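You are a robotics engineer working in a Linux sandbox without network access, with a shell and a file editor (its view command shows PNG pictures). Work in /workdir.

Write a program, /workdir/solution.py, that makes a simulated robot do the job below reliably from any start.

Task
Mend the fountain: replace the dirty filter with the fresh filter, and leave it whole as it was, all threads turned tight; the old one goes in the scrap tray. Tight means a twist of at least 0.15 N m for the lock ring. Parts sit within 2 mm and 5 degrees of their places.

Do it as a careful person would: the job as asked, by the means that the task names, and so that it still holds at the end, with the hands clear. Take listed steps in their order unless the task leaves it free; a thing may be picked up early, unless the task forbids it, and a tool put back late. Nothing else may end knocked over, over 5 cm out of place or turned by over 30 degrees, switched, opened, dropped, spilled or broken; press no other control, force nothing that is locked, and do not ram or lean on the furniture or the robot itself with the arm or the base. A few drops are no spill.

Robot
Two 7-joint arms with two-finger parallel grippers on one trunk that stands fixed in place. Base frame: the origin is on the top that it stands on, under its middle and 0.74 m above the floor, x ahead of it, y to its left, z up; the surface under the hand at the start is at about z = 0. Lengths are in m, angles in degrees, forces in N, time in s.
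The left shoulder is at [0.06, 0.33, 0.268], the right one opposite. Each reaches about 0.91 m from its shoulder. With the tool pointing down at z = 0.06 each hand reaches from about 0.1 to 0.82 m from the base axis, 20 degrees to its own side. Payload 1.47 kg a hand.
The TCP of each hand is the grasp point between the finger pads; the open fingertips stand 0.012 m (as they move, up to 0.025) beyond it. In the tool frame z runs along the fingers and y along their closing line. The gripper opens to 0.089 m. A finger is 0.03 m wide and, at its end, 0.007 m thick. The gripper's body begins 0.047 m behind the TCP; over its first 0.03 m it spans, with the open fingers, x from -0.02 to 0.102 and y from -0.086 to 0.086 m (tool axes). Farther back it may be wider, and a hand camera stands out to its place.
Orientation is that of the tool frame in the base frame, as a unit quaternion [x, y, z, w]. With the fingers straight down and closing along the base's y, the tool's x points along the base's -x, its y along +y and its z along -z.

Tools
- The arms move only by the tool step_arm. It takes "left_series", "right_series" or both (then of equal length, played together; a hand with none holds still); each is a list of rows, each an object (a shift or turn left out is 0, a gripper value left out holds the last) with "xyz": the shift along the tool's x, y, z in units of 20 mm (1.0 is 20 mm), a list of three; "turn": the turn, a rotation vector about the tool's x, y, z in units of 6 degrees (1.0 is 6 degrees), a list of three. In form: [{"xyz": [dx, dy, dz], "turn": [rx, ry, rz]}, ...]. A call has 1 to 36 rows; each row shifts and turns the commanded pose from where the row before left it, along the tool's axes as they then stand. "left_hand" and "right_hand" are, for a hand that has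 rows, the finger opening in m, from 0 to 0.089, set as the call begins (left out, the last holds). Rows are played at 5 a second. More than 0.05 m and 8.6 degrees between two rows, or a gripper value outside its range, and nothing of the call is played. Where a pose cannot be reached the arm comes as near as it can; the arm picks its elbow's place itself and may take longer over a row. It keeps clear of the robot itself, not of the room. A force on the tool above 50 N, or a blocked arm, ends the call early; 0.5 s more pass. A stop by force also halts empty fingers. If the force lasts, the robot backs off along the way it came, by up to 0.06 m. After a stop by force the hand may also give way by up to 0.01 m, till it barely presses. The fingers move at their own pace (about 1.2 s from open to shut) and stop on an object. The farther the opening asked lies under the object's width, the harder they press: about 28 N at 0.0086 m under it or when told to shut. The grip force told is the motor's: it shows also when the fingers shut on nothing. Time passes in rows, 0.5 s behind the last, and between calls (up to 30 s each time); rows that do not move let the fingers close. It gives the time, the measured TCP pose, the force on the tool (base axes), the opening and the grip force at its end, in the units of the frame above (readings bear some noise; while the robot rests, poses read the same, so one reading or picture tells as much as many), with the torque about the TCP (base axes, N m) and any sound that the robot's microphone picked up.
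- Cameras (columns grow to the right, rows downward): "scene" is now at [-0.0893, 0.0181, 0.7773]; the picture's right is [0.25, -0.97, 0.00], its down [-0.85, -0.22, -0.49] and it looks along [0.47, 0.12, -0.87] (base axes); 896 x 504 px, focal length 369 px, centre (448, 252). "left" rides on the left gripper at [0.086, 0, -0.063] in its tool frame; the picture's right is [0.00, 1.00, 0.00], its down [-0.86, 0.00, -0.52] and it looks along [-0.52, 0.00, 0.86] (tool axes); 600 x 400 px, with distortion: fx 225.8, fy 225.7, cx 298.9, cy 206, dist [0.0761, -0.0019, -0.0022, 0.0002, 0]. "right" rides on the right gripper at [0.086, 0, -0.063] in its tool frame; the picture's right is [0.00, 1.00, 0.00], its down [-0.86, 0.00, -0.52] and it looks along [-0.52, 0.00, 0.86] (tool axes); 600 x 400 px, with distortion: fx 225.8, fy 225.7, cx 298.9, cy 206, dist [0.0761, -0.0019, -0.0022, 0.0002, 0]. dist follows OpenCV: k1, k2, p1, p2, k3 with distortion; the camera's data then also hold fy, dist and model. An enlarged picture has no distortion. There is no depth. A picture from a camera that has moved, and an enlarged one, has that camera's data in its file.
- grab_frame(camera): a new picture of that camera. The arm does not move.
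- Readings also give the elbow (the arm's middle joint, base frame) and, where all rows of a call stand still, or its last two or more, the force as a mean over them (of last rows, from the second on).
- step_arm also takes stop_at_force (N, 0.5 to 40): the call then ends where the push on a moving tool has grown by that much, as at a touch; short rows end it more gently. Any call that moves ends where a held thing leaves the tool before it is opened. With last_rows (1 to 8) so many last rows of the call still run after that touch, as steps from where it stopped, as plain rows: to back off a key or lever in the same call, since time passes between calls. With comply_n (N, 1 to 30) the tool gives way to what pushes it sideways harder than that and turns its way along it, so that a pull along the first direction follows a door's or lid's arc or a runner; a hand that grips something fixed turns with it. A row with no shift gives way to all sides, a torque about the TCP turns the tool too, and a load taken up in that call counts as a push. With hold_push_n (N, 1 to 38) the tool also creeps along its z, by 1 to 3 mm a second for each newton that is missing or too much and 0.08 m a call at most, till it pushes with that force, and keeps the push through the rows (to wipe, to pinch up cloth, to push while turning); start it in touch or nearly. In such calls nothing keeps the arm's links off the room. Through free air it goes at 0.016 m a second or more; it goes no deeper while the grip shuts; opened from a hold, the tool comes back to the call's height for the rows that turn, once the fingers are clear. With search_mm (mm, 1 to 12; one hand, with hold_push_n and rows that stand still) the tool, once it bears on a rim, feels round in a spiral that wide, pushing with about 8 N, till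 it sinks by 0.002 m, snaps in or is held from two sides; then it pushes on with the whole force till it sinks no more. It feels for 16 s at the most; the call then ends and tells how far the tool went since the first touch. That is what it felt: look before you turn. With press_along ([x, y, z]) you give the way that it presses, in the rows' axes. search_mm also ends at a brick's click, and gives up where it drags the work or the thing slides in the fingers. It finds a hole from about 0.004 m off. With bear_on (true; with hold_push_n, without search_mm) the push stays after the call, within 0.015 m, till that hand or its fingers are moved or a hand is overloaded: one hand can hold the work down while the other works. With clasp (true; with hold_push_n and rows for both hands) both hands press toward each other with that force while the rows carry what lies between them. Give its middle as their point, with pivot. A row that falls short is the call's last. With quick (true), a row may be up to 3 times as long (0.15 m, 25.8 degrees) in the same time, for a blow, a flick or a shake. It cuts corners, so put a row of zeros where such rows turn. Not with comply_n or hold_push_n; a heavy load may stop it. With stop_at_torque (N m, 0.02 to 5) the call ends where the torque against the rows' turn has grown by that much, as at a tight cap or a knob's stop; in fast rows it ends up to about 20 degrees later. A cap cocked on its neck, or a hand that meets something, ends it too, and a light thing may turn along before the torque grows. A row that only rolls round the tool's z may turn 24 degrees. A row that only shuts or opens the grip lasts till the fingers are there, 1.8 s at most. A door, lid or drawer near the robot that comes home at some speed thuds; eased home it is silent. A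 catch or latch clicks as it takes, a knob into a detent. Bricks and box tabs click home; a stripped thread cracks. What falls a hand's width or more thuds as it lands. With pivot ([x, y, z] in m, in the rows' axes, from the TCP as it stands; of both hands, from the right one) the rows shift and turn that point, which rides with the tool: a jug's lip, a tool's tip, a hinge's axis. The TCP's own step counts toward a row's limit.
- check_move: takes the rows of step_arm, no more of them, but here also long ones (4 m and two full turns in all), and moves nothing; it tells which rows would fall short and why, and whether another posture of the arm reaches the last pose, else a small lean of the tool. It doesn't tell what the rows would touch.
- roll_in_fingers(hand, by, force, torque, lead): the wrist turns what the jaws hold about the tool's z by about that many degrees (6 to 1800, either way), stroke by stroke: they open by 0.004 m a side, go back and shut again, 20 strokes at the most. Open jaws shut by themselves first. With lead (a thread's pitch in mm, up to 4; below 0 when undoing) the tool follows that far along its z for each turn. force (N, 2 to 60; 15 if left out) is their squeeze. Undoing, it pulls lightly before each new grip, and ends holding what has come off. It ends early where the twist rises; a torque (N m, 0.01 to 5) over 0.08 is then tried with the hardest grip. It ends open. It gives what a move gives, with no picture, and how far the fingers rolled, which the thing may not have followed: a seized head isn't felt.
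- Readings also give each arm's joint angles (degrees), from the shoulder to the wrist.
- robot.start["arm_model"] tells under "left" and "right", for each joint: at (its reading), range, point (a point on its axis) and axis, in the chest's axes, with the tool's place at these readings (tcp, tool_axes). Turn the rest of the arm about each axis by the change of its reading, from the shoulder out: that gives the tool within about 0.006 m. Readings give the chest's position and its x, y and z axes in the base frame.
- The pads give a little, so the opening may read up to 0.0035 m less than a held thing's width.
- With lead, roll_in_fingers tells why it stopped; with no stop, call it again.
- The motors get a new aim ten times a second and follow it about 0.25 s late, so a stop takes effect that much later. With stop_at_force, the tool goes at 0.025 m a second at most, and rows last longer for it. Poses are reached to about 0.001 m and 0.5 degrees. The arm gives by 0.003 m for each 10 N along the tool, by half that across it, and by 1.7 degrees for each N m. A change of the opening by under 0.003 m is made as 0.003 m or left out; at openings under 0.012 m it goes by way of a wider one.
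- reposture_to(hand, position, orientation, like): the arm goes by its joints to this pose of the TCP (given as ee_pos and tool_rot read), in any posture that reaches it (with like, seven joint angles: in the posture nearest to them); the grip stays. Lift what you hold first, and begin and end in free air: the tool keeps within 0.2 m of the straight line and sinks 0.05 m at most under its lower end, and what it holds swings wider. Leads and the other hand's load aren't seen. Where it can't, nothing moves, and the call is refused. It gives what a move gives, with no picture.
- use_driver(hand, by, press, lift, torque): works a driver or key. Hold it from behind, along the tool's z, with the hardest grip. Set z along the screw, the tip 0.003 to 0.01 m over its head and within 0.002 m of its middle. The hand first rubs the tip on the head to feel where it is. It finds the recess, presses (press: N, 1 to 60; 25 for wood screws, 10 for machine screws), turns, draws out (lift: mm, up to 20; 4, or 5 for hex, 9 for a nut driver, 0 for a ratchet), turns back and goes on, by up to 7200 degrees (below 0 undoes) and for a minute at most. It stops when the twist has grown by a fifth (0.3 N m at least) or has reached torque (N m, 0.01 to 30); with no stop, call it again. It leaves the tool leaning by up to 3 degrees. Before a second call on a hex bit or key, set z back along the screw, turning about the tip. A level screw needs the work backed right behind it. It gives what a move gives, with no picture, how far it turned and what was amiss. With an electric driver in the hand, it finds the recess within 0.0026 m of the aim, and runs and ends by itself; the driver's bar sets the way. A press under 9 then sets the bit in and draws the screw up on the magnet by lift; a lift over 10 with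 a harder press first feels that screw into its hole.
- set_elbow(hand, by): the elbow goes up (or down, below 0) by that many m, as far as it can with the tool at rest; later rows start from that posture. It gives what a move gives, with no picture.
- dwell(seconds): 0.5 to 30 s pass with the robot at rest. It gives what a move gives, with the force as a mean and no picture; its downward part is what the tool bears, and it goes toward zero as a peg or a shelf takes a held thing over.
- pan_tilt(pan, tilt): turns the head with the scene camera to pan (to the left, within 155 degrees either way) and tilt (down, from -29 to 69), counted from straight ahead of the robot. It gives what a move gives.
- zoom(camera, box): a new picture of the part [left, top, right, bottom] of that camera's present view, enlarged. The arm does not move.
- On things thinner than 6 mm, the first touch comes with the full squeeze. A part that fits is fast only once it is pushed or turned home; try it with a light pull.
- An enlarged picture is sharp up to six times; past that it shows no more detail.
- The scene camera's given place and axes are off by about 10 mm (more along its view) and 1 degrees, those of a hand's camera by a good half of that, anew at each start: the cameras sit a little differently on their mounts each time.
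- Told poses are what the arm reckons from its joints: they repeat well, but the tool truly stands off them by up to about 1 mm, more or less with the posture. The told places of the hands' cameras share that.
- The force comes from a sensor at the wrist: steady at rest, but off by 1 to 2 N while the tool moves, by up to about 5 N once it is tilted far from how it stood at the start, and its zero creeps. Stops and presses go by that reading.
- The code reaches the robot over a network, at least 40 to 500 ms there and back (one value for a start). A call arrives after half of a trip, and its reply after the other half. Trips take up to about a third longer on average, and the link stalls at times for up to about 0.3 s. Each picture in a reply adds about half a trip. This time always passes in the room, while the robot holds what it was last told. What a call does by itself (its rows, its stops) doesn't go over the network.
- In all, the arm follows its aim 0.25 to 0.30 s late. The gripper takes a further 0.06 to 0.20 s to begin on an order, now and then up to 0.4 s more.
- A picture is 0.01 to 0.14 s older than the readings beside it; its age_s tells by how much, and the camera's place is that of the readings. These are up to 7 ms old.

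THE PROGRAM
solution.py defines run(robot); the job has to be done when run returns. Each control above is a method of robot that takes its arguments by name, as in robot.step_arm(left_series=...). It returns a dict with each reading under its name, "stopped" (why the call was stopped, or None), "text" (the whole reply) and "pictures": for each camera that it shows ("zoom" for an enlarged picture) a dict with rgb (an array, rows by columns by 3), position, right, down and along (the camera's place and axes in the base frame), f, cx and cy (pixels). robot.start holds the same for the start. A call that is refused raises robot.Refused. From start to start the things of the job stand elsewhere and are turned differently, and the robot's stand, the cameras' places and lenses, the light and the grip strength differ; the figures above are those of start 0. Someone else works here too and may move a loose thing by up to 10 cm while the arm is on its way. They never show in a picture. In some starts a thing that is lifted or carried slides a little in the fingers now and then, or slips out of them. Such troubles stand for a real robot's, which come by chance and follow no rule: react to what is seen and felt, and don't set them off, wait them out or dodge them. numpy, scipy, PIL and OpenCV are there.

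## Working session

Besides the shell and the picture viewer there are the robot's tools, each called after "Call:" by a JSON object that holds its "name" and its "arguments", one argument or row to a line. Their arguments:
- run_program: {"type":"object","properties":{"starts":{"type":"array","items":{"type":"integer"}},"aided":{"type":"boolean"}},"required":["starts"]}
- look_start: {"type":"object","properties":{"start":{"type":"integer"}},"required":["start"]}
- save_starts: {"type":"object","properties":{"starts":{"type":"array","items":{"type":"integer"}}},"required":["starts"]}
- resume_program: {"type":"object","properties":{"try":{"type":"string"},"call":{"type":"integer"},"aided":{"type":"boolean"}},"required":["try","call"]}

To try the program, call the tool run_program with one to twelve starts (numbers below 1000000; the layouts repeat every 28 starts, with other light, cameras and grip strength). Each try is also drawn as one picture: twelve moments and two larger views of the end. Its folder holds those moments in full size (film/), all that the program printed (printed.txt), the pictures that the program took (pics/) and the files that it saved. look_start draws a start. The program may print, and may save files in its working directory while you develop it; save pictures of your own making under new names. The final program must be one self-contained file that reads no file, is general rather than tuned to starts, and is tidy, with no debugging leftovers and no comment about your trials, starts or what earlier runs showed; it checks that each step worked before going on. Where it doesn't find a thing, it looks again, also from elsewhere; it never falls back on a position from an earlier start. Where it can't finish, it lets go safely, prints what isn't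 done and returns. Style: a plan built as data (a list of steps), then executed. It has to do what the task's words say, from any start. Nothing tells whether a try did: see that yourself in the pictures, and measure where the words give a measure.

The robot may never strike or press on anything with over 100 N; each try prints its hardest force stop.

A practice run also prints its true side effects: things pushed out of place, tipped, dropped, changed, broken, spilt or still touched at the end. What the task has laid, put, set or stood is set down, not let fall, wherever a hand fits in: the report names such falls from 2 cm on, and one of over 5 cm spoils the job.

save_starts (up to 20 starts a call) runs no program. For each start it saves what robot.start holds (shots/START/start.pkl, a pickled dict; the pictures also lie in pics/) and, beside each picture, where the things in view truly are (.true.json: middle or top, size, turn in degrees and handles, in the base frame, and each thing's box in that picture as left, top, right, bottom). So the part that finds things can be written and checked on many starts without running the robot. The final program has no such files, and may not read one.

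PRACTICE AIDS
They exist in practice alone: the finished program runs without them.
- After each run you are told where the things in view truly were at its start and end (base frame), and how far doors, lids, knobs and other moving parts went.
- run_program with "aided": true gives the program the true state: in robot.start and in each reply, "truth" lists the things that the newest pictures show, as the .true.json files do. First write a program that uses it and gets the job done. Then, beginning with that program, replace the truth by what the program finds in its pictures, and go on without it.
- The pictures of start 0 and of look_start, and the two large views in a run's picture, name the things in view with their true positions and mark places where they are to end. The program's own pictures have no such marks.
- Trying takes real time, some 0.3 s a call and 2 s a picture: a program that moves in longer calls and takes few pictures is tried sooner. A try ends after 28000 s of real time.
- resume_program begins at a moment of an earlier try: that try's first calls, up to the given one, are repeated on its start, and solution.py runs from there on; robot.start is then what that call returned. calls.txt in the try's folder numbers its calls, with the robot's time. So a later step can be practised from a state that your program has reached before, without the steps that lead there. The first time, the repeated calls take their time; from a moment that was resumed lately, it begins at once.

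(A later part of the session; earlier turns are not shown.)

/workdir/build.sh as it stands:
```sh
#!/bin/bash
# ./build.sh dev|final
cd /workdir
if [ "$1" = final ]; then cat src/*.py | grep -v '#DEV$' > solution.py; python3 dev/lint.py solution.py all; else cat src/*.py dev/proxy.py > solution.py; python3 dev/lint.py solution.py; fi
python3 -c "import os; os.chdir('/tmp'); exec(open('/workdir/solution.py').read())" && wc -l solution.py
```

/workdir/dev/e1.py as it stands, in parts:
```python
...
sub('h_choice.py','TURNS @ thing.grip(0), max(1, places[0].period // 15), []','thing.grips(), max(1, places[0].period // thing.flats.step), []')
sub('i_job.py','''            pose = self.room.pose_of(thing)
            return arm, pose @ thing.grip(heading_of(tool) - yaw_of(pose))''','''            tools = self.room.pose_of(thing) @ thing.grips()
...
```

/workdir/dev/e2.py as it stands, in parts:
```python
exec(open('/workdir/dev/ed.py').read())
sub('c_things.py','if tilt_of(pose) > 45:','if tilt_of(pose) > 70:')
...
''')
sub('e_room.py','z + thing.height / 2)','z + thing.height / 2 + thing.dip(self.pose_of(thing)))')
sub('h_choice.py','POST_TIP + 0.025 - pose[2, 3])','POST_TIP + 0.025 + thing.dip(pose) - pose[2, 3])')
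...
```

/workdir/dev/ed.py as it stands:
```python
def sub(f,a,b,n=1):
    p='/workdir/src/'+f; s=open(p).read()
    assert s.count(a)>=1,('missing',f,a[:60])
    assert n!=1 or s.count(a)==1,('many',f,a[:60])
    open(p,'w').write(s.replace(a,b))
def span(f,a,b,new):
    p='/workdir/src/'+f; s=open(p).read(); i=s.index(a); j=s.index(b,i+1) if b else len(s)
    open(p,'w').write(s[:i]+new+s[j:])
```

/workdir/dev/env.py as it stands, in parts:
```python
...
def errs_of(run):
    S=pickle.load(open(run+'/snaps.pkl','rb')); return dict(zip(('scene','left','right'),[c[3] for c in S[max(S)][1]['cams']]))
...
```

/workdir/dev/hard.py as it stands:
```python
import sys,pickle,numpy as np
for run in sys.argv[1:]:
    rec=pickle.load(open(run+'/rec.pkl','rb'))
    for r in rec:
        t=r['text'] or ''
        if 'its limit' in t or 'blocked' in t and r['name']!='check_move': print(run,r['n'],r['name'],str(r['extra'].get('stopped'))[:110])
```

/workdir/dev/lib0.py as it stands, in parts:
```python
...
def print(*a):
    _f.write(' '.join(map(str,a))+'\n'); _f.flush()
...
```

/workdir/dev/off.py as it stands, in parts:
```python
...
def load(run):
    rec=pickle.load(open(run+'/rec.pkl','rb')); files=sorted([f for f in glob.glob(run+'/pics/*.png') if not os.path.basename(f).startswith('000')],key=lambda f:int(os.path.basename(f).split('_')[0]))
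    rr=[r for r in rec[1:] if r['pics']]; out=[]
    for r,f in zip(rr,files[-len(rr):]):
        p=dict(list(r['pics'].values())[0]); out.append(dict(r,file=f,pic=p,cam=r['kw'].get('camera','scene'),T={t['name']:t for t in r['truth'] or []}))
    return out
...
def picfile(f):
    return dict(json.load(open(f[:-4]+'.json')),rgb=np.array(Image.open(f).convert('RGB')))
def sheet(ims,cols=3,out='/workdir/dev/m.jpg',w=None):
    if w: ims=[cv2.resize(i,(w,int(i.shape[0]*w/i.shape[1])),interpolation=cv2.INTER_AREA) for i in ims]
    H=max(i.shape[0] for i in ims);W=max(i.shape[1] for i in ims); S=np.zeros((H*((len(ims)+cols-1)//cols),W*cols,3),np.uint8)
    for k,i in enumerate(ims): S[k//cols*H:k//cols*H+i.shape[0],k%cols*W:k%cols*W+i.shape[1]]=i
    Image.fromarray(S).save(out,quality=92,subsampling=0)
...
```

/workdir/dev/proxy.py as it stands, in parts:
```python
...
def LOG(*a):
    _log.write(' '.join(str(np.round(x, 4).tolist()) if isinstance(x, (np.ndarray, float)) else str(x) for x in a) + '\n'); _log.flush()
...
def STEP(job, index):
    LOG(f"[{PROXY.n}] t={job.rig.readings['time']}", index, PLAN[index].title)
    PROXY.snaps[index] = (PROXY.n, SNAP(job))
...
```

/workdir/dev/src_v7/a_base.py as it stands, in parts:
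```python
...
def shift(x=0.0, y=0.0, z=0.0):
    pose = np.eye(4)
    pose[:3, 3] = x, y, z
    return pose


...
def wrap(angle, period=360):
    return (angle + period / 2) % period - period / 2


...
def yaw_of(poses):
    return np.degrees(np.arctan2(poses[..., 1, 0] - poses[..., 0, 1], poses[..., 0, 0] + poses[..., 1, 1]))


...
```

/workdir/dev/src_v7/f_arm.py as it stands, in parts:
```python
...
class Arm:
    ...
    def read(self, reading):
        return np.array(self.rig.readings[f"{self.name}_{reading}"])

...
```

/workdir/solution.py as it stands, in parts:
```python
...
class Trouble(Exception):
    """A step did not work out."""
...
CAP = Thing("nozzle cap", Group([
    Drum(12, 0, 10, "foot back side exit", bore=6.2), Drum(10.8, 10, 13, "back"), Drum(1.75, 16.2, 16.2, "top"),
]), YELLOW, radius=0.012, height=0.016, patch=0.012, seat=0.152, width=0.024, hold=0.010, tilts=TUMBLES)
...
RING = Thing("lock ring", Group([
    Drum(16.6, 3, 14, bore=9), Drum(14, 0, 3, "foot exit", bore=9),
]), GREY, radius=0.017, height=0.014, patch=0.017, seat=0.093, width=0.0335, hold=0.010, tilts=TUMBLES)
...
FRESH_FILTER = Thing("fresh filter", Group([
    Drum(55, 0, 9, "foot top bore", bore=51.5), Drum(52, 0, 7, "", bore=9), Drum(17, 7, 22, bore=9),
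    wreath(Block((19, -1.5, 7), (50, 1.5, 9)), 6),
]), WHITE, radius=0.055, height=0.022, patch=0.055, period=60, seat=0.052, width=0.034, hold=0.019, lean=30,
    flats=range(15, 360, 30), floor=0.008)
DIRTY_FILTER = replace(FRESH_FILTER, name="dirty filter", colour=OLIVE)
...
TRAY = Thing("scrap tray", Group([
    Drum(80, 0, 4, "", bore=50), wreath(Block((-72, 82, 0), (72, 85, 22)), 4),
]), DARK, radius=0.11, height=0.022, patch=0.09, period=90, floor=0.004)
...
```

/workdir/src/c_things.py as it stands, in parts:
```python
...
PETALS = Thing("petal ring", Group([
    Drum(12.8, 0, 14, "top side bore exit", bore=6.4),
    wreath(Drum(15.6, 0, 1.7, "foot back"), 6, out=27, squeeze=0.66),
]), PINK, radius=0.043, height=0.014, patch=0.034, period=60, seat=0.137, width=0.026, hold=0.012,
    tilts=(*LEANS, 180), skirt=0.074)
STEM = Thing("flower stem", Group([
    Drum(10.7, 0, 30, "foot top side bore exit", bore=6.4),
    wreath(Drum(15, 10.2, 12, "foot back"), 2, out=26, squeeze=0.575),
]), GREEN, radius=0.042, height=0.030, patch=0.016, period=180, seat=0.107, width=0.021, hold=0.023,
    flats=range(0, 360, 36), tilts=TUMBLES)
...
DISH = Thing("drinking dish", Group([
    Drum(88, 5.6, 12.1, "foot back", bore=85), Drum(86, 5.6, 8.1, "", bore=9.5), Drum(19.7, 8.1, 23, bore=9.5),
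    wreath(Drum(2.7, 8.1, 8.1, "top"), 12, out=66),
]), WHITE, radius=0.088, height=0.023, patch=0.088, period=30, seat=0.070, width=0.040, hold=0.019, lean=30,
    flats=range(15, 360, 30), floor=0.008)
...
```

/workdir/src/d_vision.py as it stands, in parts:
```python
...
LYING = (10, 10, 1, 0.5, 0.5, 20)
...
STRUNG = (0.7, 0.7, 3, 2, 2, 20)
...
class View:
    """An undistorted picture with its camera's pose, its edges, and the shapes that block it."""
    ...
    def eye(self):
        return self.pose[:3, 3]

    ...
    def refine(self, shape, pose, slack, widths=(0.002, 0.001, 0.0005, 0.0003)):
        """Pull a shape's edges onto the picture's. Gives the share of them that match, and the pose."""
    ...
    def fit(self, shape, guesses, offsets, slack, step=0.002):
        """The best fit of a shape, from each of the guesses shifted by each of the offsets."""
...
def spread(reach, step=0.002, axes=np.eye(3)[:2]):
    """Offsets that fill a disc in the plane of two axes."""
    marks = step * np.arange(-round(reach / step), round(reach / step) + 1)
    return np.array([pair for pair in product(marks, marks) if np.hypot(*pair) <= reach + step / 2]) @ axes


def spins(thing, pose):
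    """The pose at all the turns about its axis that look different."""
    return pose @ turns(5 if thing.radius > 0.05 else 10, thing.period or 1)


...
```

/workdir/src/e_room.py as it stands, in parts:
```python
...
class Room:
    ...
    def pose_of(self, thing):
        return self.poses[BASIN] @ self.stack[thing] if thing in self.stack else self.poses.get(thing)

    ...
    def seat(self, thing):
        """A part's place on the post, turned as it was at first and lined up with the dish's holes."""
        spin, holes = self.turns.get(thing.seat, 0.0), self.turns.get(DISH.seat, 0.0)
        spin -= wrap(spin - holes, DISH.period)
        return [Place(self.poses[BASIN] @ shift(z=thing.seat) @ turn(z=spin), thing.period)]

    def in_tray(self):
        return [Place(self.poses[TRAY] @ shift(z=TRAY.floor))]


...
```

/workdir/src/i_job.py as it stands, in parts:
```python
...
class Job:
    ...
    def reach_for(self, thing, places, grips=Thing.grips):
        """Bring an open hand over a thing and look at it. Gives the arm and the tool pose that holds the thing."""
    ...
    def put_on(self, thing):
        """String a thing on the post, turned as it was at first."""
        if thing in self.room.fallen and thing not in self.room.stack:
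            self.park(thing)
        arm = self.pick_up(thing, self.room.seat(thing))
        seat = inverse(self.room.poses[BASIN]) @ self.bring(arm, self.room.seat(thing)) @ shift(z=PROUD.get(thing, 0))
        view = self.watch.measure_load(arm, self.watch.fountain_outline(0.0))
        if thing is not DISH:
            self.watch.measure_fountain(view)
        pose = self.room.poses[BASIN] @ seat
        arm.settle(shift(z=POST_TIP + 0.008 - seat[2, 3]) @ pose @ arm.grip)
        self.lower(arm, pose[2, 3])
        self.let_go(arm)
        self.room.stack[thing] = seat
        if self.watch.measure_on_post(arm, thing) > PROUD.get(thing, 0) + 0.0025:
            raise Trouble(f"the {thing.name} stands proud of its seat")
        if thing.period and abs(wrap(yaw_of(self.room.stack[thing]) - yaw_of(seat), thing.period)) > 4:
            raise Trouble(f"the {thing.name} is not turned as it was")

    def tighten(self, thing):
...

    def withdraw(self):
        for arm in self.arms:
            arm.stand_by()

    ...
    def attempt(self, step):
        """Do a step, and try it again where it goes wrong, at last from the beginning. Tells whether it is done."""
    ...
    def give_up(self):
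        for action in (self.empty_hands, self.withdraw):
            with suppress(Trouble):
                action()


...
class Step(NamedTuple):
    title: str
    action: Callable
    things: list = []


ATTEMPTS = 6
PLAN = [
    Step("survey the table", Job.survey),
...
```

```bash
cd /workdir && cp solution.py dev/final_v8.py && rm -rf dev/src_v8 && cp -r src dev/src_v8 && ./build.sh dev && cat dev/rec.py dev/show.sh
```

```text
NO MEMBER other width 697
1760 solution.py
import sys,pickle,numpy as np
from scipy.spatial.transform import Rotation as R
rec=pickle.load(open(sys.argv[1]+'/rec.pkl','rb')); a,b=int(sys.argv[2]),int(sys.argv[3]); names=sys.argv[4:]
f=lambda v,k=1,d=1:','.join(f'{x*k:.{d}f}' for x in v)
for r in rec[a:b+1]:
    if r['name']=='check_move': continue
    kw=r['kw']; h='left' if 'left_series' in kw else 'right' if 'right_series' in kw else kw.get('hand') or kw.get('camera'); s=r['state']
    o=[str(r['n']),r['name'][:5],str(h)[0]]
    if r['name'] in('step_arm','roll_in_fingers'):
        M=R.from_quat(s[h+'_tool_rot']).as_matrix()
        o+=[' '.join(f"{k.split('_')[-1]}={round(v,3) if isinstance(v,float) else v}" for k,v in kw.items() if k not in('press_along','hand')),'p',f(s[h+'_ee_pos'],1000),'z',f(M[:,2],1,2),'yaw %.1f'%np.degrees(np.arctan2(-M[0,1],M[1,1])),'F',f(s[h+'_contact_force']),'T',f(s[h+'_ft_torque'],1,2),'w%.1f'%(s[h+'_width']*1000),str(r['extra'].get('stopped') or '')[8:60].replace(f'({h} hand)',''),str(r['extra'].get('heard') or '')]
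    if r['pics']:
        for t in r['truth'] or []:
            if any(n in t['name'] for n in names): o+=[t['name'].split()[-1],f(t['centre'],1000),f"y{t['yaw']} t{t['tilt']}"]
    print(*o)
#!/bin/bash
# compact log: joins truth lines
for d in "$@"; do echo "=== $d"; python3 - "$d" <<'PY'
import sys,re
t=open(sys.argv[1]+'/log.txt').read()
t=re.sub(r'\n\s+vs truth\s*',' || ',t).replace(' tilt 0 ',' ').replace(', ',',').replace('hand would fall short','')
t=re.sub(r'(left|right) : row [\d,]+ ','',t)
print("\n".join(l[:190] for l in t.split("\n") if "tumbles" not in l))
PY
done
```

Call:
{"name": "run_program", "arguments": {
  "starts": [1021],
  "aided": true
}}

```text
start 1021: the program ran to its end; ended at 1082 s after 482 calls; force stops 0; side effects: none; picture: runs/058_start1021/film.png
truly, at the start (base frame, m): fountain basin middle [0.254, -0.282, 0.092], turned -112.0 degrees; drinking dish middle [0.254, -0.282, 0.093], turned -112.0 degrees; fresh filter middle [0.218, -0.335, 0.009], turned -76.0 degrees; flower stem middle [0.259, -0.274, 0.132], turned -111.0 degrees; petal ring middle [0.261, -0.27, 0.154], turned -111.0 degrees; lock ring middle [0.256, -0.278, 0.111], turned -112.0 degrees; nozzle cap middle [0.263, -0.268, 0.17], turned -112.0 degrees; dirty filter middle [0.252, -0.285, 0.075], turned -112.0 degrees; scrap top [0.276, 0.216, 0.002], turned -94.0 degrees; steel cat dish middle [0.268, -0.586, 0.019], turned -94.0 degrees; steel cat dish middle [0.538, -0.467, 0.019], turned -94.0 degrees; fountain leaflet middle [0.565, -0.094, 0.131], turned -97.0 degrees
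truly, at the end (base frame, m): fountain basin middle [0.31, -0.179, 0.078], turned -109.0 degrees; drinking dish middle [0.31, -0.18, 0.08], turned -109.0 degrees; flower stem middle [0.31, -0.179, 0.12], turned -108.0 degrees; petal ring middle [0.31, -0.178, 0.142], turned -110.0 degrees; lock ring middle [0.31, -0.179, 0.098], turned -176.0 degrees; nozzle cap middle [0.31, -0.179, 0.158], turned -107.0 degrees; dirty filter middle [0.277, 0.215, 0.013], turned 161.0 degrees; scrap top [0.276, 0.216, 0.002], turned -94.0 degrees; steel cat dish middle [0.268, -0.586, 0.019], turned -94.0 degrees; clay flowerpot middle [0.37, 0.459, 0.051], turned -94.0 degrees
put back the drinking dish: the fingers missed the drinking dish
The fountain is whole again with the fresh filter, and the dirty one lies in the scrap tray.
```

```bash
cd /workdir && ./build.sh final >/dev/null; ls runs/057_start1021/pics/*.png | xargs -n1 basename | tr '\n' ' '; echo; dev/show.sh runs/058_start1021 | grep -n -E "STEP|^[0-9a-z#=]|fountain|on post|sight" | cut -c1-150 | head -70
```

```text
000_left.png 000_right.png 000_scene.png 009_scene.png 010_zoom.png 016_left.png 021_left.png 026_left.png 032_left.png 041_right.png 046_right.png 050_right.png 055_right.png 068_zoom.png 073_zoom.png 083_zoom.png 090_zoom.png 102_zoom.png 107_zoom.png 111_zoom.png 116_zoom.png 130_right.png 131_zoom.png 137_scene.png 138_zoom.png 139_zoom.png 142_left.png 146_left.png 147_zoom.png 152_left.png 153_zoom.png 156_zoom.png 170_zoom.png 177_zoom.png 183_zoom.png 192_zoom.png 201_zoom.png 206_zoom.png 211_zoom.png 220_zoom.png 225_zoom.png 229_zoom.png 287_zoom.png 292_zoom.png 296_zoom.png 309_zoom.png 314_zoom.png 320_zoom.png 329_zoom.png 332_zoom.png 338_zoom.png 342_zoom.png 351_zoom.png 356_zoom.png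 362_zoom.png 370_zoom.png 371_right.png 372_zoom.png 375_zoom.png 387_zoom.png 393_zoom.png 397_zoom.png 405_zoom.png 411_zoom.png 414_zoom.png 467_zoom.png 471_zoom.png 480_zoom.png 483_zoom.png 488_zoom.png 492_zoom.png 499_zoom.png 506_zoom.png 509_zoom.png 517_zoom.png 520_zoom.png 525_zoom.png 528_zoom.png 534_zoom.png 
1:=== runs/058_start1021
3:  sight scene 0.8 [0.2345,-0.297,0.0025] 13.1 || [-10.3,0.7,-11.6] 0 tilt 12 [8]
5:  sight left 0.79 [0.2446,-0.291,0.01] 12.3 || [0.4,5.0,-3.8] 0 tilt 12 [54]
6:  sight left 0.86 [0.2477,-0.3063,0.008] 12.7 || [1.8,-8.7,-6.0] 0 tilt 12 [58]
13:  sight left 0.85 [0.2464,-0.3014,0.0074] 12.4 || [0.9,-4.4,-6.5] 0 tilt 12 [67]
16:  sight left 0.8 [0.2448,-0.2979,0.015] 12.8 || [-0.1,-0.7,1.0] 0 tilt 12 [73]
17:  sight right 0.77 [0.2312,-0.3077,0.0042] 12.4 || [-13.4,-11.4,-9.7] 0 tilt 12 [82]
18:  sight right 0.79 [0.2451,-0.2965,0.0144] 12.4 || [-0.1,0.2,0.6] 0 tilt 12 [86]
19:  sight right 0.84 [0.2465,-0.2975,0.0146] 12.3 || [0.9,-0.8,0.8] 0 tilt 12 [90]
20:  sight right 0.75 [0.2463,-0.2971,0.0146] 12.0 || [0.7,-0.6,0.9] 0 tilt 12 [94]
24:[94] t=158.8 3 free the fresh filter if the fountain stands on it
27:  sight right 0.72 [0.3097,-0.1804,-0.0012] 0.2 || [-0.5,-2.1,0.8] 0 [105]
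43:  fountain 0.64 || [-1.5,-2.4,1.8] -1 [128] || [-0.9,-1.6,1.8] 0 [128]
44:  on post petal ring 0.81 True [-0.4,0.0,-0.2] 0.6 || [-1.3,-0.6,1.5] 0 [128]
48:  fountain 0.78 || [-0.6,-2.5,1.9] 1 [141] || [-0.4,-1.8,1.9] 0 [141]
49:  on post nozzle cap 0.87 True [-0.1,0.2,0.9] 0.5 || [-0.5,-0.6,0.8]  [141]
56:  fountain 0.77 || [-0.8,-2.2,1.7] 1 [160] || [-0.6,-1.6,1.7] 0 [160]
57:  on post petal ring 0.76 True [0.4,0.1,0.6] 0.2 || [-0.3,-0.3,2.2] 0 [160]
64:  fountain 0.81 || [-0.7,-2.5,1.3] 1 [176] || [-0.4,-1.8,1.3] 0 [176]
65:  on post flower stem 0.8 True [0.2,-0.2,-0.1] 0.5 || [-0.3,-1.0,1.2] 0 [176]
72:  fountain 0.81 || [-0.9,-2.2,1.4] -29 [193] || [-0.3,-1.1,1.3] 0 [193]
73:  on post lock ring 0.67 True [-0.1,0.0,-0.5] 0.1 || [-0.4,-1.1,0.8]  [193]
81:  fountain 0.79 || [-0.6,-1.4,2.3] -29 [252] || [-0.9,-1.6,2.3] 0 [252]
82:  on post drinking dish 0.85 True [0.3,0.2,0.1] 0.2 || [-0.6,-0.4,1.9] 1 [252]
89:  fountain 0.73 || [-0.2,-0.5,1.9] 1 [274] || [-0.1,-0.4,1.9] 0 [274]
90:  on post dirty filter 0.83 True [-0.0,0.1,0.5] 0.2 || [-0.1,-0.3,2.4] 1 [274]
101:  fountain 0.7 || [0.1,-0.1,1.8] -29 [301] || [0.1,0.0,1.8] 0 [301]
103:  fountain 0.73 || [-0.4,-0.2,1.8] 0 [306] || [-0.1,-0.1,1.8] 0 [306]
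104:  on post fresh filter 0.7 True [-0.2,0.3,0.9] 0.2 || [-0.3,-0.8,2.7] 1 [306]
120:  fountain 0.8 || [-0.6,-1.4,2.3] -30 [346] || [-0.4,-0.7,2.3] 0 [346]
121:  on post drinking dish 0.85 True [-0.1,-0.5,0.3] 0.1 || [-0.4,-0.3,2.1] 0 [346]
127:  fountain 0.83 || [-0.7,-1.3,1.8] -30 [359] || [-0.5,-0.5,1.8] 0 [359]
129:  fountain 0.82 || [-0.5,-1.5,1.5] 0 [365] || [-0.1,-0.4,1.5] 0 [365]
130:  on post lock ring 0.63 True [-0.0,0.1,5.8] 0.2 || [-0.1,-0.4,1.2]  [365]
133:  fountain 0.82 || [-0.8,-1.4,1.3] -30 [368] || [-0.4,-0.3,1.3] 0 [368]
134:  on post lock ring 0.58 True [-0.1,0.0,5.5] 0.2 || [-0.4,-0.3,0.8]  [368]
137:  fountain 0.77 || [-0.9,-1.5,1.5] -30 [419] || [-0.7,-0.6,1.5] 0 [419]
138:  on post lock ring 0.64 True [-0.0,0.1,-1.0] 0.3 || [-0.7,-0.5,0.5]  [419]
144:  fountain 0.8 || [-0.8,-1.4,1.8] -30 [431] || [-0.3,-0.3,1.8] 0 [431]
146:  fountain 0.84 || [-0.8,-1.5,1.6] 0 [436] || [-0.5,-0.7,1.6] 0 [436]
147:  on post flower stem 0.78 True [0.1,-0.1,0.0] 0.5 || [-0.4,-0.9,1.7] 0 [436]
153:  fountain 0.84 || [-0.7,-1.4,1.6] 0 [447] || [-0.4,-0.7,1.6] 0 [447]
158:  fountain 0.77 || [-0.7,-1.4,1.7] 0 [455] || [-0.6,-0.6,1.7] 0 [455]
159:  on post petal ring 0.73 True [0.2,0.8,0.4] 0.2 || [-0.6,-0.8,2.1] 0 [455]
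165:  fountain 0.8 || [-0.7,-1.2,1.5] 0 [465] || [-0.7,-0.3,1.5] 0 [465]
167:  fountain 0.83 || [-0.8,-1.1,1.3] 1 [470] || [-0.9,-0.3,1.3] 0 [470]
168:  on post nozzle cap 0.88 True [0.1,-0.0,0.3] 0.3 || [-0.8,-1.3,-0.4]  [470]
171:  fountain 0.84 || [-0.8,-1.1,1.4] 0 [473] || [-0.9,-0.3,1.3] 0 [473]
172:  on post nozzle cap 0.89 True [0.1,-0.0,0.1] 0.4 || [-0.8,-1.3,-0.6]  [473]
175:  fountain 0.83 || [-0.8,-1.3,1.5] 0 [479] || [-0.8,-0.5,1.5] 0 [479]
176:  on post nozzle cap 0.87 True [0.2,-0.0,-0.8] 0.4 || [-0.7,-0.5,0.7]  [479]
178:real 1103 cpu 59 {'check_move': [66,32.3],'step_arm': [313,681.2],'grab_frame': [17,9.8],'zoom': [60,35.6],'set_elbow': [7,6.2],'roll_in_fingers':
```

```bash
cd /workdir && cat > dev/x.py <<'E'
exec(open('/workdir/dev/env.py').read())
d='runs/057_start1021/pics/'
ims=[]
for n in (156,170,192,211,229,296,393,411,414,467,483,488,506,509,525,528,534):
    p=picfile(d+f'{n}_zoom.png'); v=View(p,type('C',(),dict(error=np.eye(4),gains=np.ones(3)))(),[])
    B=shift(0.309,-0.178,-0.002); o=[]
    q,P=v.fit(DISH.shape,spins(DISH,B@shift(z=DISH.seat)),spread(0.024),LYING); q,P=v.refine(DISH.shape,P,(10,10,10,1,1,20))
    o.append(('dish',round(q,2),round(wrap(yaw_of(P)+108,30),1))); B=P@shift(z=-DISH.seat)
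    for th in(STEM,PETALS):
        q,P=v.fit(th.shape,spins(th,B@shift(z=th.seat)),spread(0.004),STRUNG); o.append((th.name,round(q,2),round(wrap(yaw_of(P)+108,th.period),1)))
    print(n,o)
    if n in (156,211,488,509,528,534): ims.append(p['rgb'])
sheet(ims,3,w=420)
E
python3 dev/x.py | sed 's/np.float64//g'
```

```text
156 [('dish', 0.61, (1.1)), ('flower stem', 0.24, (60.1)), ('petal ring', 0.66, (-2.2))]
170 [('dish', 0.66, (0.5)), ('flower stem', 0.24, (55.4)), ('petal ring', 0.65, (-2.2))]
192 [('dish', 0.19, (8.5)), ('flower stem', 0.13, (-31.7)), ('petal ring', 0.13, (29.5))]
211 [('dish', 0.2, (-6.6)), ('flower stem', 0.28, (-1.5)), ('petal ring', 0.11, (-14.1))]
229 [('dish', 0.21, (7.5)), ('flower stem', 0.18, (28.2)), ('petal ring', 0.08, (-14.4))]
296 [('dish', 0.82, (0.0)), ('flower stem', 0.15, (-1.6)), ('petal ring', 0.19, (-7.7))]
393 [('dish', 0.81, (0.0)), ('flower stem', 0.21, (0.2)), ('petal ring', 0.11, (-1.9))]
411 [('dish', 0.25, (3.8)), ('flower stem', 0.14, (53.6)), ('petal ring', 0.09, (22.9))]
414 [('dish', 0.27, (3.9)), ('flower stem', 0.21, (-46.9)), ('petal ring', 0.09, (-16.9))]
467 [('dish', 0.2, (3.6)), ('flower stem', 0.17, (-47.5)), ('petal ring', 0.09, (23.2))]
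483 [('dish', 0.22, (7.7)), ('flower stem', 0.13, (66.9)), ('petal ring', 0.12, (-4.1))]
488 [('dish', 0.16, (8.3)), ('flower stem', 0.28, (-1.5)), ('petal ring', 0.12, (-5.3))]
506 [('dish', 0.17, (14.8)), ('flower stem', 0.15, (5.5)), ('petal ring', 0.15, (12.6))]
509 [('dish', 0.0, (-12.0)), ('flower stem', 0.0, (-72.0)), ('petal ring', 0.0, (-12.0))]
525 [('dish', 0.16, (-14.9)), ('flower stem', 0.16, (15.6)), ('petal ring', 0.15, (3.0))]
528 [('dish', 0.16, (4.0)), ('flower stem', 0.2, (34.3)), ('petal ring', 0.21, (-0.8))]
534 [('dish', 0.15, (6.2)), ('flower stem', 0.18, (50.2)), ('petal ring', 0.27, (6.4))]
```

```bash
cd /workdir && cat > dev/x.py <<'E'
exec(open('/workdir/dev/env.py').read())
d='runs/057_start1021/pics/'; E=errs_of('runs/058_start1021')
ims=[]
for n in (156,170,192,211,229,296,393,411,414,467,483,488,506,509,525,528,534):
    p=picfile(d+f'{n}_zoom.png'); best=[]
    for h in('left','right'):
        v=View(p,type('C',(),dict(error=E[h],gains=np.ones(3)))(),[])
        B=shift(0.309,-0.178,-0.001)
        best.append((*v.fit(DISH.shape,spins(DISH,B@shift(z=DISH.seat)),spread(0.01),LYING),v,h))
    q,P,v,h=max(best,key=first_of); o=[h]
    o.append(('dish',round(q,2),round(wrap(yaw_of(P)+108,30),1))); B=P@shift(z=-DISH.seat)
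    for th in(STEM,PETALS):
        q,P=v.fit(th.shape,spins(th,B@shift(z=th.seat)),spread(0.004),STRUNG)
        if q>.4: o.append((th.name,round(q,2),round(wrap(yaw_of(P)+108,th.period),1)))
    print(n,o)
    if n in (156,211,488,509,528,534): ims.append(p['rgb'])
sheet(ims,3,w=420)
E
python3 dev/x.py | sed 's/np.float64//g'
```

```text
156 ['left', ('dish', 0.62, (0.6)), ('petal ring', 0.66, (-2.7))]
170 ['left', ('dish', 0.65, (0.6)), ('petal ring', 0.65, (-2.1))]
192 ['right', ('dish', 0.64, (0.6)), ('petal ring', 0.74, (-1.9))]
211 ['right', ('dish', 0.38, (-4.1)), ('flower stem', 0.68, (0.6))]
229 ['right', ('dish', 0.42, (5.3))]
296 ['right', ('dish', 0.82, (0.6))]
393 ['right', ('dish', 0.81, (0.7))]
411 ['right', ('dish', 0.84, (0.6))]
414 ['right', ('dish', 0.44, (-4.1))]
467 ['right', ('dish', 0.85, (0.6))]
483 ['right', ('dish', 0.65, (0.6))]
488 ['right', ('dish', 0.81, (0.6)), ('flower stem', 0.69, (1.7))]
506 ['right', ('dish', 0.65, (0.6)), ('petal ring', 0.72, (0.2))]
509 ['left', ('dish', 0.0, (-12.0))]
525 ['right', ('dish', 0.64, (0.6)), ('petal ring', 0.68, (0.1))]
528 ['right', ('dish', 0.34, (5.4)), ('petal ring', 0.65, (-0.0))]
534 ['right', ('dish', 0.38, (-12.5)), ('petal ring', 0.65, (9.1))]
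```

```bash
cd /workdir && tail -16 runs/057_start1021/calls.txt | cut -c1-200; python3 - <<'E'
import re,glob,pickle,numpy as np
# yaw change of stem / petals over the press in aided runs
out=[]
for d in sorted(glob.glob('/workdir/runs/0[45]*_start*')):
    try: rec=pickle.load(open(d+'/rec.pkl','rb'))
    except Exception: continue
    if 'whole again' not in open(d+'/printed.txt').read(): continue
    Z=[{t['name']:t for t in r['truth']} for r in rec[1:] if r['pics'] and r['truth']]
    Z=[z for z in Z if 'petal ring' in z and 'fountain basin' in z and 'flower stem' in z]
    if len(Z)<3: continue
    w=lambda a,p:(a+p/2)%p-p/2
    out.append((d[14:],*[round(w(z[n]['yaw']-z['fountain basin']['yaw'],p),1) for n,p in(('petal ring',60),('flower stem',180)) for z in Z[-2:]]))
print(len(out)); print([o for o in out if max(map(abs,o[1:]))>2.9])
E
```

```text
468 1083.2 s step_arm
469 1084.4 s step_arm
470 1085.7 s step_arm
471 1085.8 s zoom
472 1086.7 s check_move
473 1087.9 s step_arm
474 1088.0 s zoom
475 1090.2 s step_arm
476 1091.3 s step_arm
477 1095.3 s step_arm
478 1096.9 s step_arm
479 1098.8 s step_arm
480 1098.9 s zoom
481 1099.8 s check_move
482 1103.4 s step_arm
483 1106.5 s step_arm
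59
[('044_start58', -2.0, -2.0, -3.0, -3.0), ('044_start62', 0.0, -1.0, 2.0, 3.0), ('048_start83', -4.0, -4.0, 2.0, 2.0), ('051_start105', 3.0, 3.0, -1.0, -1.0), ('052_start102', -2.0, -2.0, 3.0, 3.0)]
```

View /workdir/dev/m.jpg

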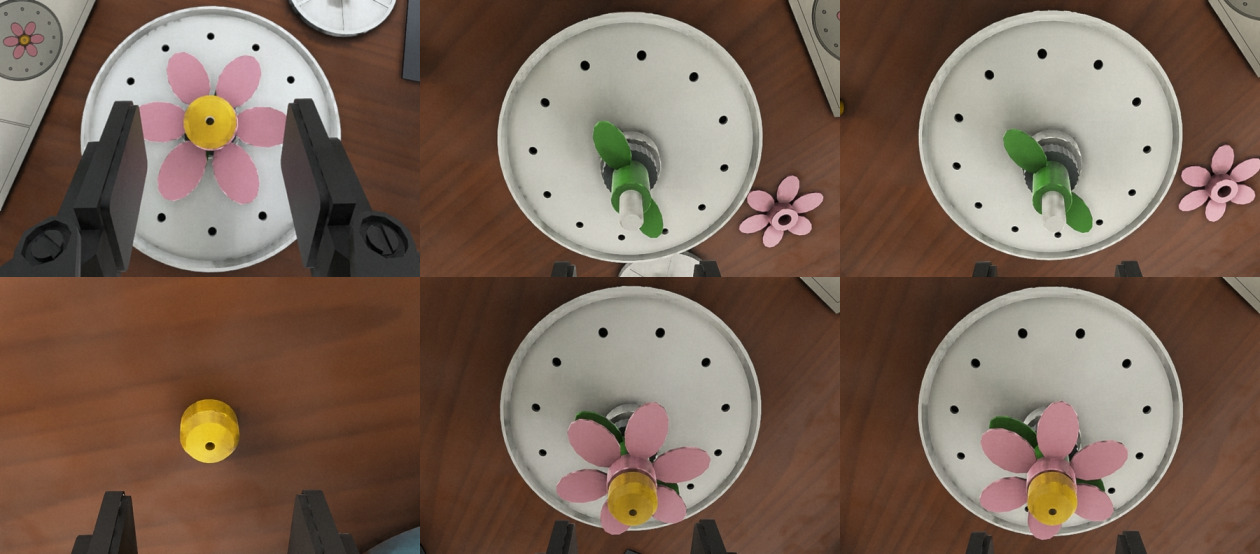

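```bash
cd /workdir && grep -n "def STEP" -A14 dev/proxy.py | cut -c1-220; cat dev/inject.py | cut -c1-200 | head -30
```

```text
42:def STEP(job, index):
43-    LOG(f"[{PROXY.n}] t={job.rig.readings['time']}", index, PLAN[index].title)
44-    PROXY.snaps[index] = (PROXY.n, SNAP(job))
45-def CMP(thing, pose):
46-    t = PROXY.truth.get({'fountain': 'fountain basin'}.get(thing.name, thing.name))
47-    if t is None or pose is None: return LOG('      vs truth', f'[{PROXY.n}]')
48-    c = carry(pose, (0, 0, 0.08 if thing is BASIN else thing.height / 2))
49-    LOG('      vs truth', '' if t['n'] == PROXY.n else '(old)', ((c - t['centre']) * 1000).round(1), round(float(wrap(yaw_of(pose) - t['yaw'], thing.period))) if thing.period else '', 'tilt', t['tilt'], f'[{PROXY.n}]'
50-def RESTORE(robot, run, index):
51-    """A job as it stood at the beginning of a step of an earlier try."""
52-    s = _pk.loads(_SNAPS)[index][1]; things = {t.name: t for t in STACK + [FRESH_FILTER, BASIN, TRAY]}
53-    fake = dict(f=1, cx=0, cy=0, rgb=np.zeros((2, 2, 3)), right=[1, 0, 0], down=[0, 1, 0], along=[0, 0, 1], position=[0, 0, 0])
54-    robot.start = dict(robot.start, pictures={n: fake for n in ('scene', 'left', 'right')})
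55-    if 'left_ee_pos' not in robot.start: robot.start = dict(robot.dwell(seconds=0.5), pictures=robot.start['pictures'])
56-    job = Job(robot); r = job.room
# ---- fault injection (development only): drops a carried part now and then, to try the recovery
import random as _rnd
_seize, _play = Job.seize, Arm.play
_inj = dict(left=None, rng=None, count={})
def _seize2(self, arm, thing, tool):
    _seize(self, arm, thing, tool)
    if _inj['rng'] is None: _inj['rng'] = _rnd.Random(int(abs(self.room.table) * 1e9))
    r = _inj['rng']; key = (thing.name, max(PROXY.snaps, default=0))
    _inj['left'] = r.randint(12, 42) if r.random() < 0.4 and key not in _inj['count'] and 'tighten' not in PLAN[key[1]].title else None
    _inj['count'][key] = 1; _inj['z'] = arm.pose[2, 3]
def _play2(self, path, opening=None, **o):
    if self.load and _inj['left'] is not None and opening is None and 'hold_push_n' not in o and path[-1][2, 3] > _inj['z'] + 0.02:
        if len(path) <= _inj['left']: _inj['left'] -= len(path)
        else:
            k, _inj['left'] = _inj['left'], None
            if k: _play(self, path[:k], None, **o)
            LOG('INJECT', self.load.name, self.load_pose[:3, 3], 'off post', round(float(apart(self.load_pose, self.room.poses[BASIN])), 3), f'[{PROXY.n}]')
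            name = self.load.name
            self.rig.call('step_arm', **self.rows(path[k:k + 3]), **{f'{self.name}_hand': self.opening + 0.012}); self.aim = self.pose
            try: _play(self, [self.aim], 0.0)
            finally: TRUTH(type('J', (), dict(rig=self.rig)), 'scene', name)
    return _play(self, path, opening, **o)
Job.seize, Arm.play = _seize2, _play2
```

```bash
cd /workdir && cat > dev/x.py <<'E'
exec(open('/workdir/dev/ed.py').read())
sub('i_job.py','''        if thing.period and abs(wrap(yaw_of(self.room.stack[thing]) - yaw_of(seat), thing.period)) > 4:
            raise Trouble(f"the {thing.name} is not turned as it was")
''','''        if self.room.skew(thing) > 4:
            raise Trouble(f"the {thing.name} is not turned as it was")
''')
sub('i_job.py','''    def withdraw(self):
''','''    def inspect(self, thing):
        self.reach_for(thing, self.room.seat(thing))
        if self.room.skew(thing) > 4.5:
            raise Trouble(f"the {thing.name} has turned away from its place")

    def withdraw(self):
''')
sub('e_room.py','''    def in_tray(self):
''','''    def skew(self, thing):
        """How far a part on the post is turned away from its place."""
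        angle = yaw_of(self.pose_of(thing)) - yaw_of(self.seat(thing)[0].pose)
        return abs(wrap(angle, thing.period)) if thing.period else 0.0

    def in_tray(self):
''')
sub('i_job.py','''    things: list = []

''','''    things: list = []
    remedy: list = []       # the steps after which it gets a second chance

''')
span('i_job.py','PLAN = [',None,'''OPEN_FLOWER = [
    Step("pull off the nozzle cap", Job.park, [CAP]),
    Step("take off the petal ring", Job.park, [PETALS]),
]
BUILD_FLOWER = [
    Step("put back the flower stem", Job.put_on, [STEM]),
    Step("put back the petal ring", Job.put_on, [PETALS]),
    Step("put back the nozzle cap", Job.put_on, [CAP]),
    Step("press the nozzle cap home", Job.press_home, [CAP]),
]
PLAN = [
    Step("survey the table", Job.survey),
    Step("calibrate the cameras", Job.calibrate),
    Step("find the scrap tray", Job.find, [TRAY]),
    Step("free the fresh filter if the fountain stands on it", Job.free, [FRESH_FILTER]),
    Step("find the fresh filter", Job.find, [FRESH_FILTER]),
    *OPEN_FLOWER,
    Step("take off the flower stem", Job.park, [STEM]),
    Step("unscrew the lock ring", Job.park, [RING]),
    Step("take off the drinking dish", Job.park, [DISH]),
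    Step("put the dirty filter in the scrap tray", Job.scrap, [DIRTY_FILTER]),
    Step("put in the fresh filter", Job.put_on, [FRESH_FILTER]),
    Step("put back the drinking dish", Job.put_on, [DISH]),
    Step("put back the lock ring", Job.put_on, [RING]),
    Step("tighten the lock ring", Job.tighten, [RING]),
    *BUILD_FLOWER,
    Step("check that the flower has kept its place", Job.inspect, [PETALS], remedy=OPEN_FLOWER + BUILD_FLOWER),
    Step("take the hands clear", Job.withdraw),
]


def run(robot):
    job, steps = Job(robot), list(PLAN)
    while steps:
        step, *rest = steps
        STEP(job, [s.title for s in PLAN].index(step.title))  #DEV
        if job.attempt(step):
            steps = rest
        elif step.remedy:
            steps = [*step.remedy, step._replace(remedy=[]), *rest]
        else:
            job.give_up()
            print("Not done:", "; ".join(step.title for step in steps))
            return
    print("The fountain is whole again with the fresh filter, and the dirty one lies in the scrap tray.")
''')
E
python3 dev/x.py; ./build.sh dev; cat >> solution.py <<'E'
_n=[0]; _inspect=Job.inspect
def _inspect2(self, thing):
    _inspect(self, thing); _n[0]+=1
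    LOG("  skew", self.room.skew(thing))
    if _n[0]<=6: raise Trouble("forced rework")
PLAN[-2]=PLAN[-2]._replace(action=_inspect2)
E
tail -30 dev/proxy.py | cut -c1-160 | grep -n "run" 
```

```text
NO MEMBER other width 697
1783 solution.py
14:def RESTORE(robot, run, index):
```

Call:
{"name": "run_program", "arguments": {
  "starts": [1021,26,5],
  "aided": true
}}

```text
start 1021: the program ran to its end; ended at 1271 s after 608 calls; force stops 0; side effects: none; picture: runs/059_start1021/film.png
truly, at the start (base frame, m): fountain basin middle [0.254, -0.282, 0.092], turned -112.0 degrees; drinking dish middle [0.254, -0.282, 0.093], turned -112.0 degrees; fresh filter middle [0.218, -0.335, 0.009], turned -76.0 degrees; flower stem middle [0.259, -0.274, 0.132], turned -111.0 degrees; petal ring middle [0.261, -0.27, 0.154], turned -111.0 degrees; lock ring middle [0.256, -0.278, 0.111], turned -112.0 degrees; nozzle cap middle [0.263, -0.268, 0.17], turned -112.0 degrees; dirty filter middle [0.252, -0.285, 0.075], turned -112.0 degrees; scrap top [0.276, 0.216, 0.002], turned -94.0 degrees; steel cat dish middle [0.268, -0.586, 0.019], turned -94.0 degrees; steel cat dish middle [0.538, -0.467, 0.019], turned -94.0 degrees; fountain leaflet middle [0.565, -0.094, 0.131], turned -97.0 degrees
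truly, at the end (base frame, m): fountain basin middle [0.309, -0.179, 0.078], turned -107.0 degrees; drinking dish middle [0.308, -0.18, 0.08], turned -107.0 degrees; flower stem middle [0.309, -0.18, 0.12], turned -107.0 degrees; petal ring middle [0.309, -0.179, 0.142], turned -108.0 degrees; lock ring middle [0.309, -0.179, 0.098], turned -163.0 degrees; nozzle cap middle [0.309, -0.179, 0.158], turned -101.0 degrees; dirty filter middle [0.277, 0.214, 0.013], turned 161.0 degrees; scrap top [0.276, 0.216, 0.002], turned -94.0 degrees; steel cat dish middle [0.268, -0.586, 0.019], turned -94.0 degrees; clay flowerpot middle [0.37, 0.459, 0.051], turned -94.0 degrees
check that the flower has kept its place: forced rework
check that the flower has kept its place: forced rework
check that the flower has kept its place: forced rework
check that the flower has kept its place: forced rework
check that the flower has kept its place: forced rework
check that the flower has kept its place: forced rework
The fountain is whole again with the fresh filter, and the dirty one lies in the scrap tray.

start 26: the program ran to its end; ended at 1306 s after 617 calls; force stops 0; side effects: none; picture: runs/059_start26/film.png
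truly, at the start (base frame, m): fountain basin middle [0.083, 0.174, 0.072], turned -98.0 degrees; drinking dish middle [0.083, 0.174, 0.074], turned -98.0 degrees; fresh filter middle [0.158, -0.093, 0.004], turned -88.0 degrees; flower stem middle [0.083, 0.174, 0.114], turned -98.0 degrees; petal ring middle [0.083, 0.174, 0.136], turned -98.0 degrees; nozzle cap middle [0.083, 0.174, 0.153], turned -98.0 degrees; scrap top [0.298, 0.384, -0.003], turned -91.0 degrees; steel cat dish middle [0.604, -0.281, 0.014], turned -91.0 degrees; clay flowerpot middle [0.376, 0.633, 0.045], turned -91.0 degrees; clay flowerpot middle [0.614, 0.479, 0.056], turned -91.0 degrees; scrap tray middle [0.298, 0.384, 0.004], turned -91.0 degrees; steel cat dish middle [0.342, -0.417, 0.014], turned -91.0 degrees
truly, at the end (base frame, m): fountain basin middle [0.083, 0.174, 0.072], turned -98.0 degrees; drinking dish middle [0.083, 0.174, 0.074], turned -98.0 degrees; flower stem middle [0.083, 0.174, 0.114], turned -100.0 degrees; petal ring middle [0.083, 0.174, 0.136], turned -40.0 degrees; lock ring middle [0.083, 0.174, 0.093], turned -149.0 degrees; nozzle cap middle [0.083, 0.174, 0.153], turned 146.0 degrees; dirty filter middle [0.298, 0.385, 0.008], turned -31.0 degrees; scrap top [0.298, 0.384, -0.003], turned -91.0 degrees
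take off the flower stem: no way is free for the flower stem
check that the flower has kept its place: forced rework
check that the flower has kept its place: forced rework
check that the flower has kept its place: forced rework
check that the flower has kept its place: forced rework
check that the flower has kept its place: forced rework
check that the flower has kept its place: forced rework
The fountain is whole again with the fresh filter, and the dirty one lies in the scrap tray.

start 5: the program ran to its end; ended at 1297 s after 555 calls; force stops 0; side effects: none; picture: runs/059_start5/film.png
truly, at the start (base frame, m): fountain basin middle [0.246, 0.194, 0.07], turned -135.0 degrees; drinking dish middle [0.246, 0.194, 0.072], turned -135.0 degrees; fresh filter middle [0.205, -0.146, 0.001], turned -98.0 degrees; flower stem middle [0.246, 0.194, 0.112], turned -135.0 degrees; petal ring middle [0.246, 0.194, 0.134], turned -135.0 degrees; lock ring middle [0.246, 0.194, 0.09], turned -135.0 degrees; nozzle cap middle [0.246, 0.194, 0.151], turned -135.0 degrees; scrap top [0.359, 0.412, -0.006], turned -102.0 degrees; fountain leaflet middle [0.534, 0.151, 0.123], turned -97.0 degrees; scrap tray middle [0.359, 0.412, 0.001], turned -102.0 degrees
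truly, at the end (base frame, m): fountain basin middle [0.246, 0.194, 0.07], turned -135.0 degrees; drinking dish middle [0.246, 0.194, 0.072], turned -135.0 degrees; flower stem middle [0.246, 0.194, 0.112], turned -135.0 degrees; petal ring middle [0.246, 0.194, 0.134], turned 164.0 degrees; lock ring middle [0.246, 0.194, 0.09], turned -128.0 degrees; nozzle cap middle [0.246, 0.194, 0.151], turned -157.0 degrees; dirty filter middle [0.36, 0.412, 0.005], turned -57.0 degrees; scrap top [0.359, 0.412, -0.006], turned -102.0 degrees; clay flowerpot middle [0.484, 0.641, 0.043], turned -102.0 degrees
check that the flower has kept its place: forced rework
check that the flower has kept its place: forced rework
check that the flower has kept its place: forced rework
check that the flower has kept its place: forced rework
check that the flower has kept its place: forced rework
check that the flower has kept its place: forced rework
The fountain is whole again with the fresh filter, and the dirty one lies in the scrap tray.
```

```bash
cd /workdir && for s in 1021 26 5; do dev/show.sh runs/059_start$s | awk '/check that the flower/{f=1} f' | grep -E "^\[|skew|on post petal|check " | cut -c1-110 | awk '!/forced/' | sed -n '1,8p;$p' ; done; python3 dev/hard.py runs/059_* | tail -5 | cut -c1-200; ./build.sh final; rm -rf dev/src_v9; cp -r src dev/src_v9; cp solution.py dev/final_v9.py
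```

```text
[457] t=1044.5 19 check that the flower has kept its place
  on post petal ring 0.77 True [0.0,0.1,-0.0] 0.2 || [-0.0,-0.8,1.2] 0 [460]
  skew 0.4406
  on post petal ring 0.81 True [0.1,0.2,0.0] 0.3 || [-0.0,-1.0,1.4] 0 [467]
  skew 0.3934
  on post petal ring 0.78 True [0.1,1.1,1.4] 0.6 || [0.5,-0.4,2.5] 0 [474]
  skew 0.4826
  on post petal ring 0.79 True [-0.1,0.1,-0.1] 0.3 || [0.4,-1.3,1.2] 0 [481]
[605] t=1263.6 20 take the hands clear
[457] t=1048.8 19 check that the flower has kept its place
  on post petal ring 0.81 True [0.3,0.1,-0.2] 0.3 || [-0.5,0.9,1.0] 0 [460]
  skew 0.6146
  on post petal ring 0.79 True [0.2,0.1,-0.1] 0.3 || [-0.7,0.8,1.1] 0 [467]
  skew 0.5923
  on post petal ring 0.78 True [0.8,-0.1,0.8] 0.7 || [-0.7,0.7,1.7] 0 [474]
  skew 0.7796
  on post petal ring 0.76 True [0.3,-0.3,0.4] 0.5 || [-0.9,0.6,1.4] 0 [481]
[611] t=1288.6 20 take the hands clear
[397] t=1000.9 19 check that the flower has kept its place
  on post petal ring 0.77 True [0.0,-0.1,0.0] 0.3 || [-0.1,-0.3,0.5] 0 [400]
  skew 1.3039
  on post petal ring 0.75 True [0.0,-0.1,0.1] 0.4 || [0.0,-0.3,0.8] 0 [407]
  skew 1.4712
  on post petal ring 0.75 True [0.1,-0.0,-0.0] 0.2 || [0.1,-0.4,0.2] 0 [414]
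  skew 1.4897
  on post petal ring 0.78 True [-0.1,-0.1,0.1] 0.3 || [-0.0,-0.1,0.7] 0 [421]
[552] t=1288.0 20 take the hands clear
NO MEMBER other width 697
unused globals []
unused members []
long lines []
1692 solution.py
```

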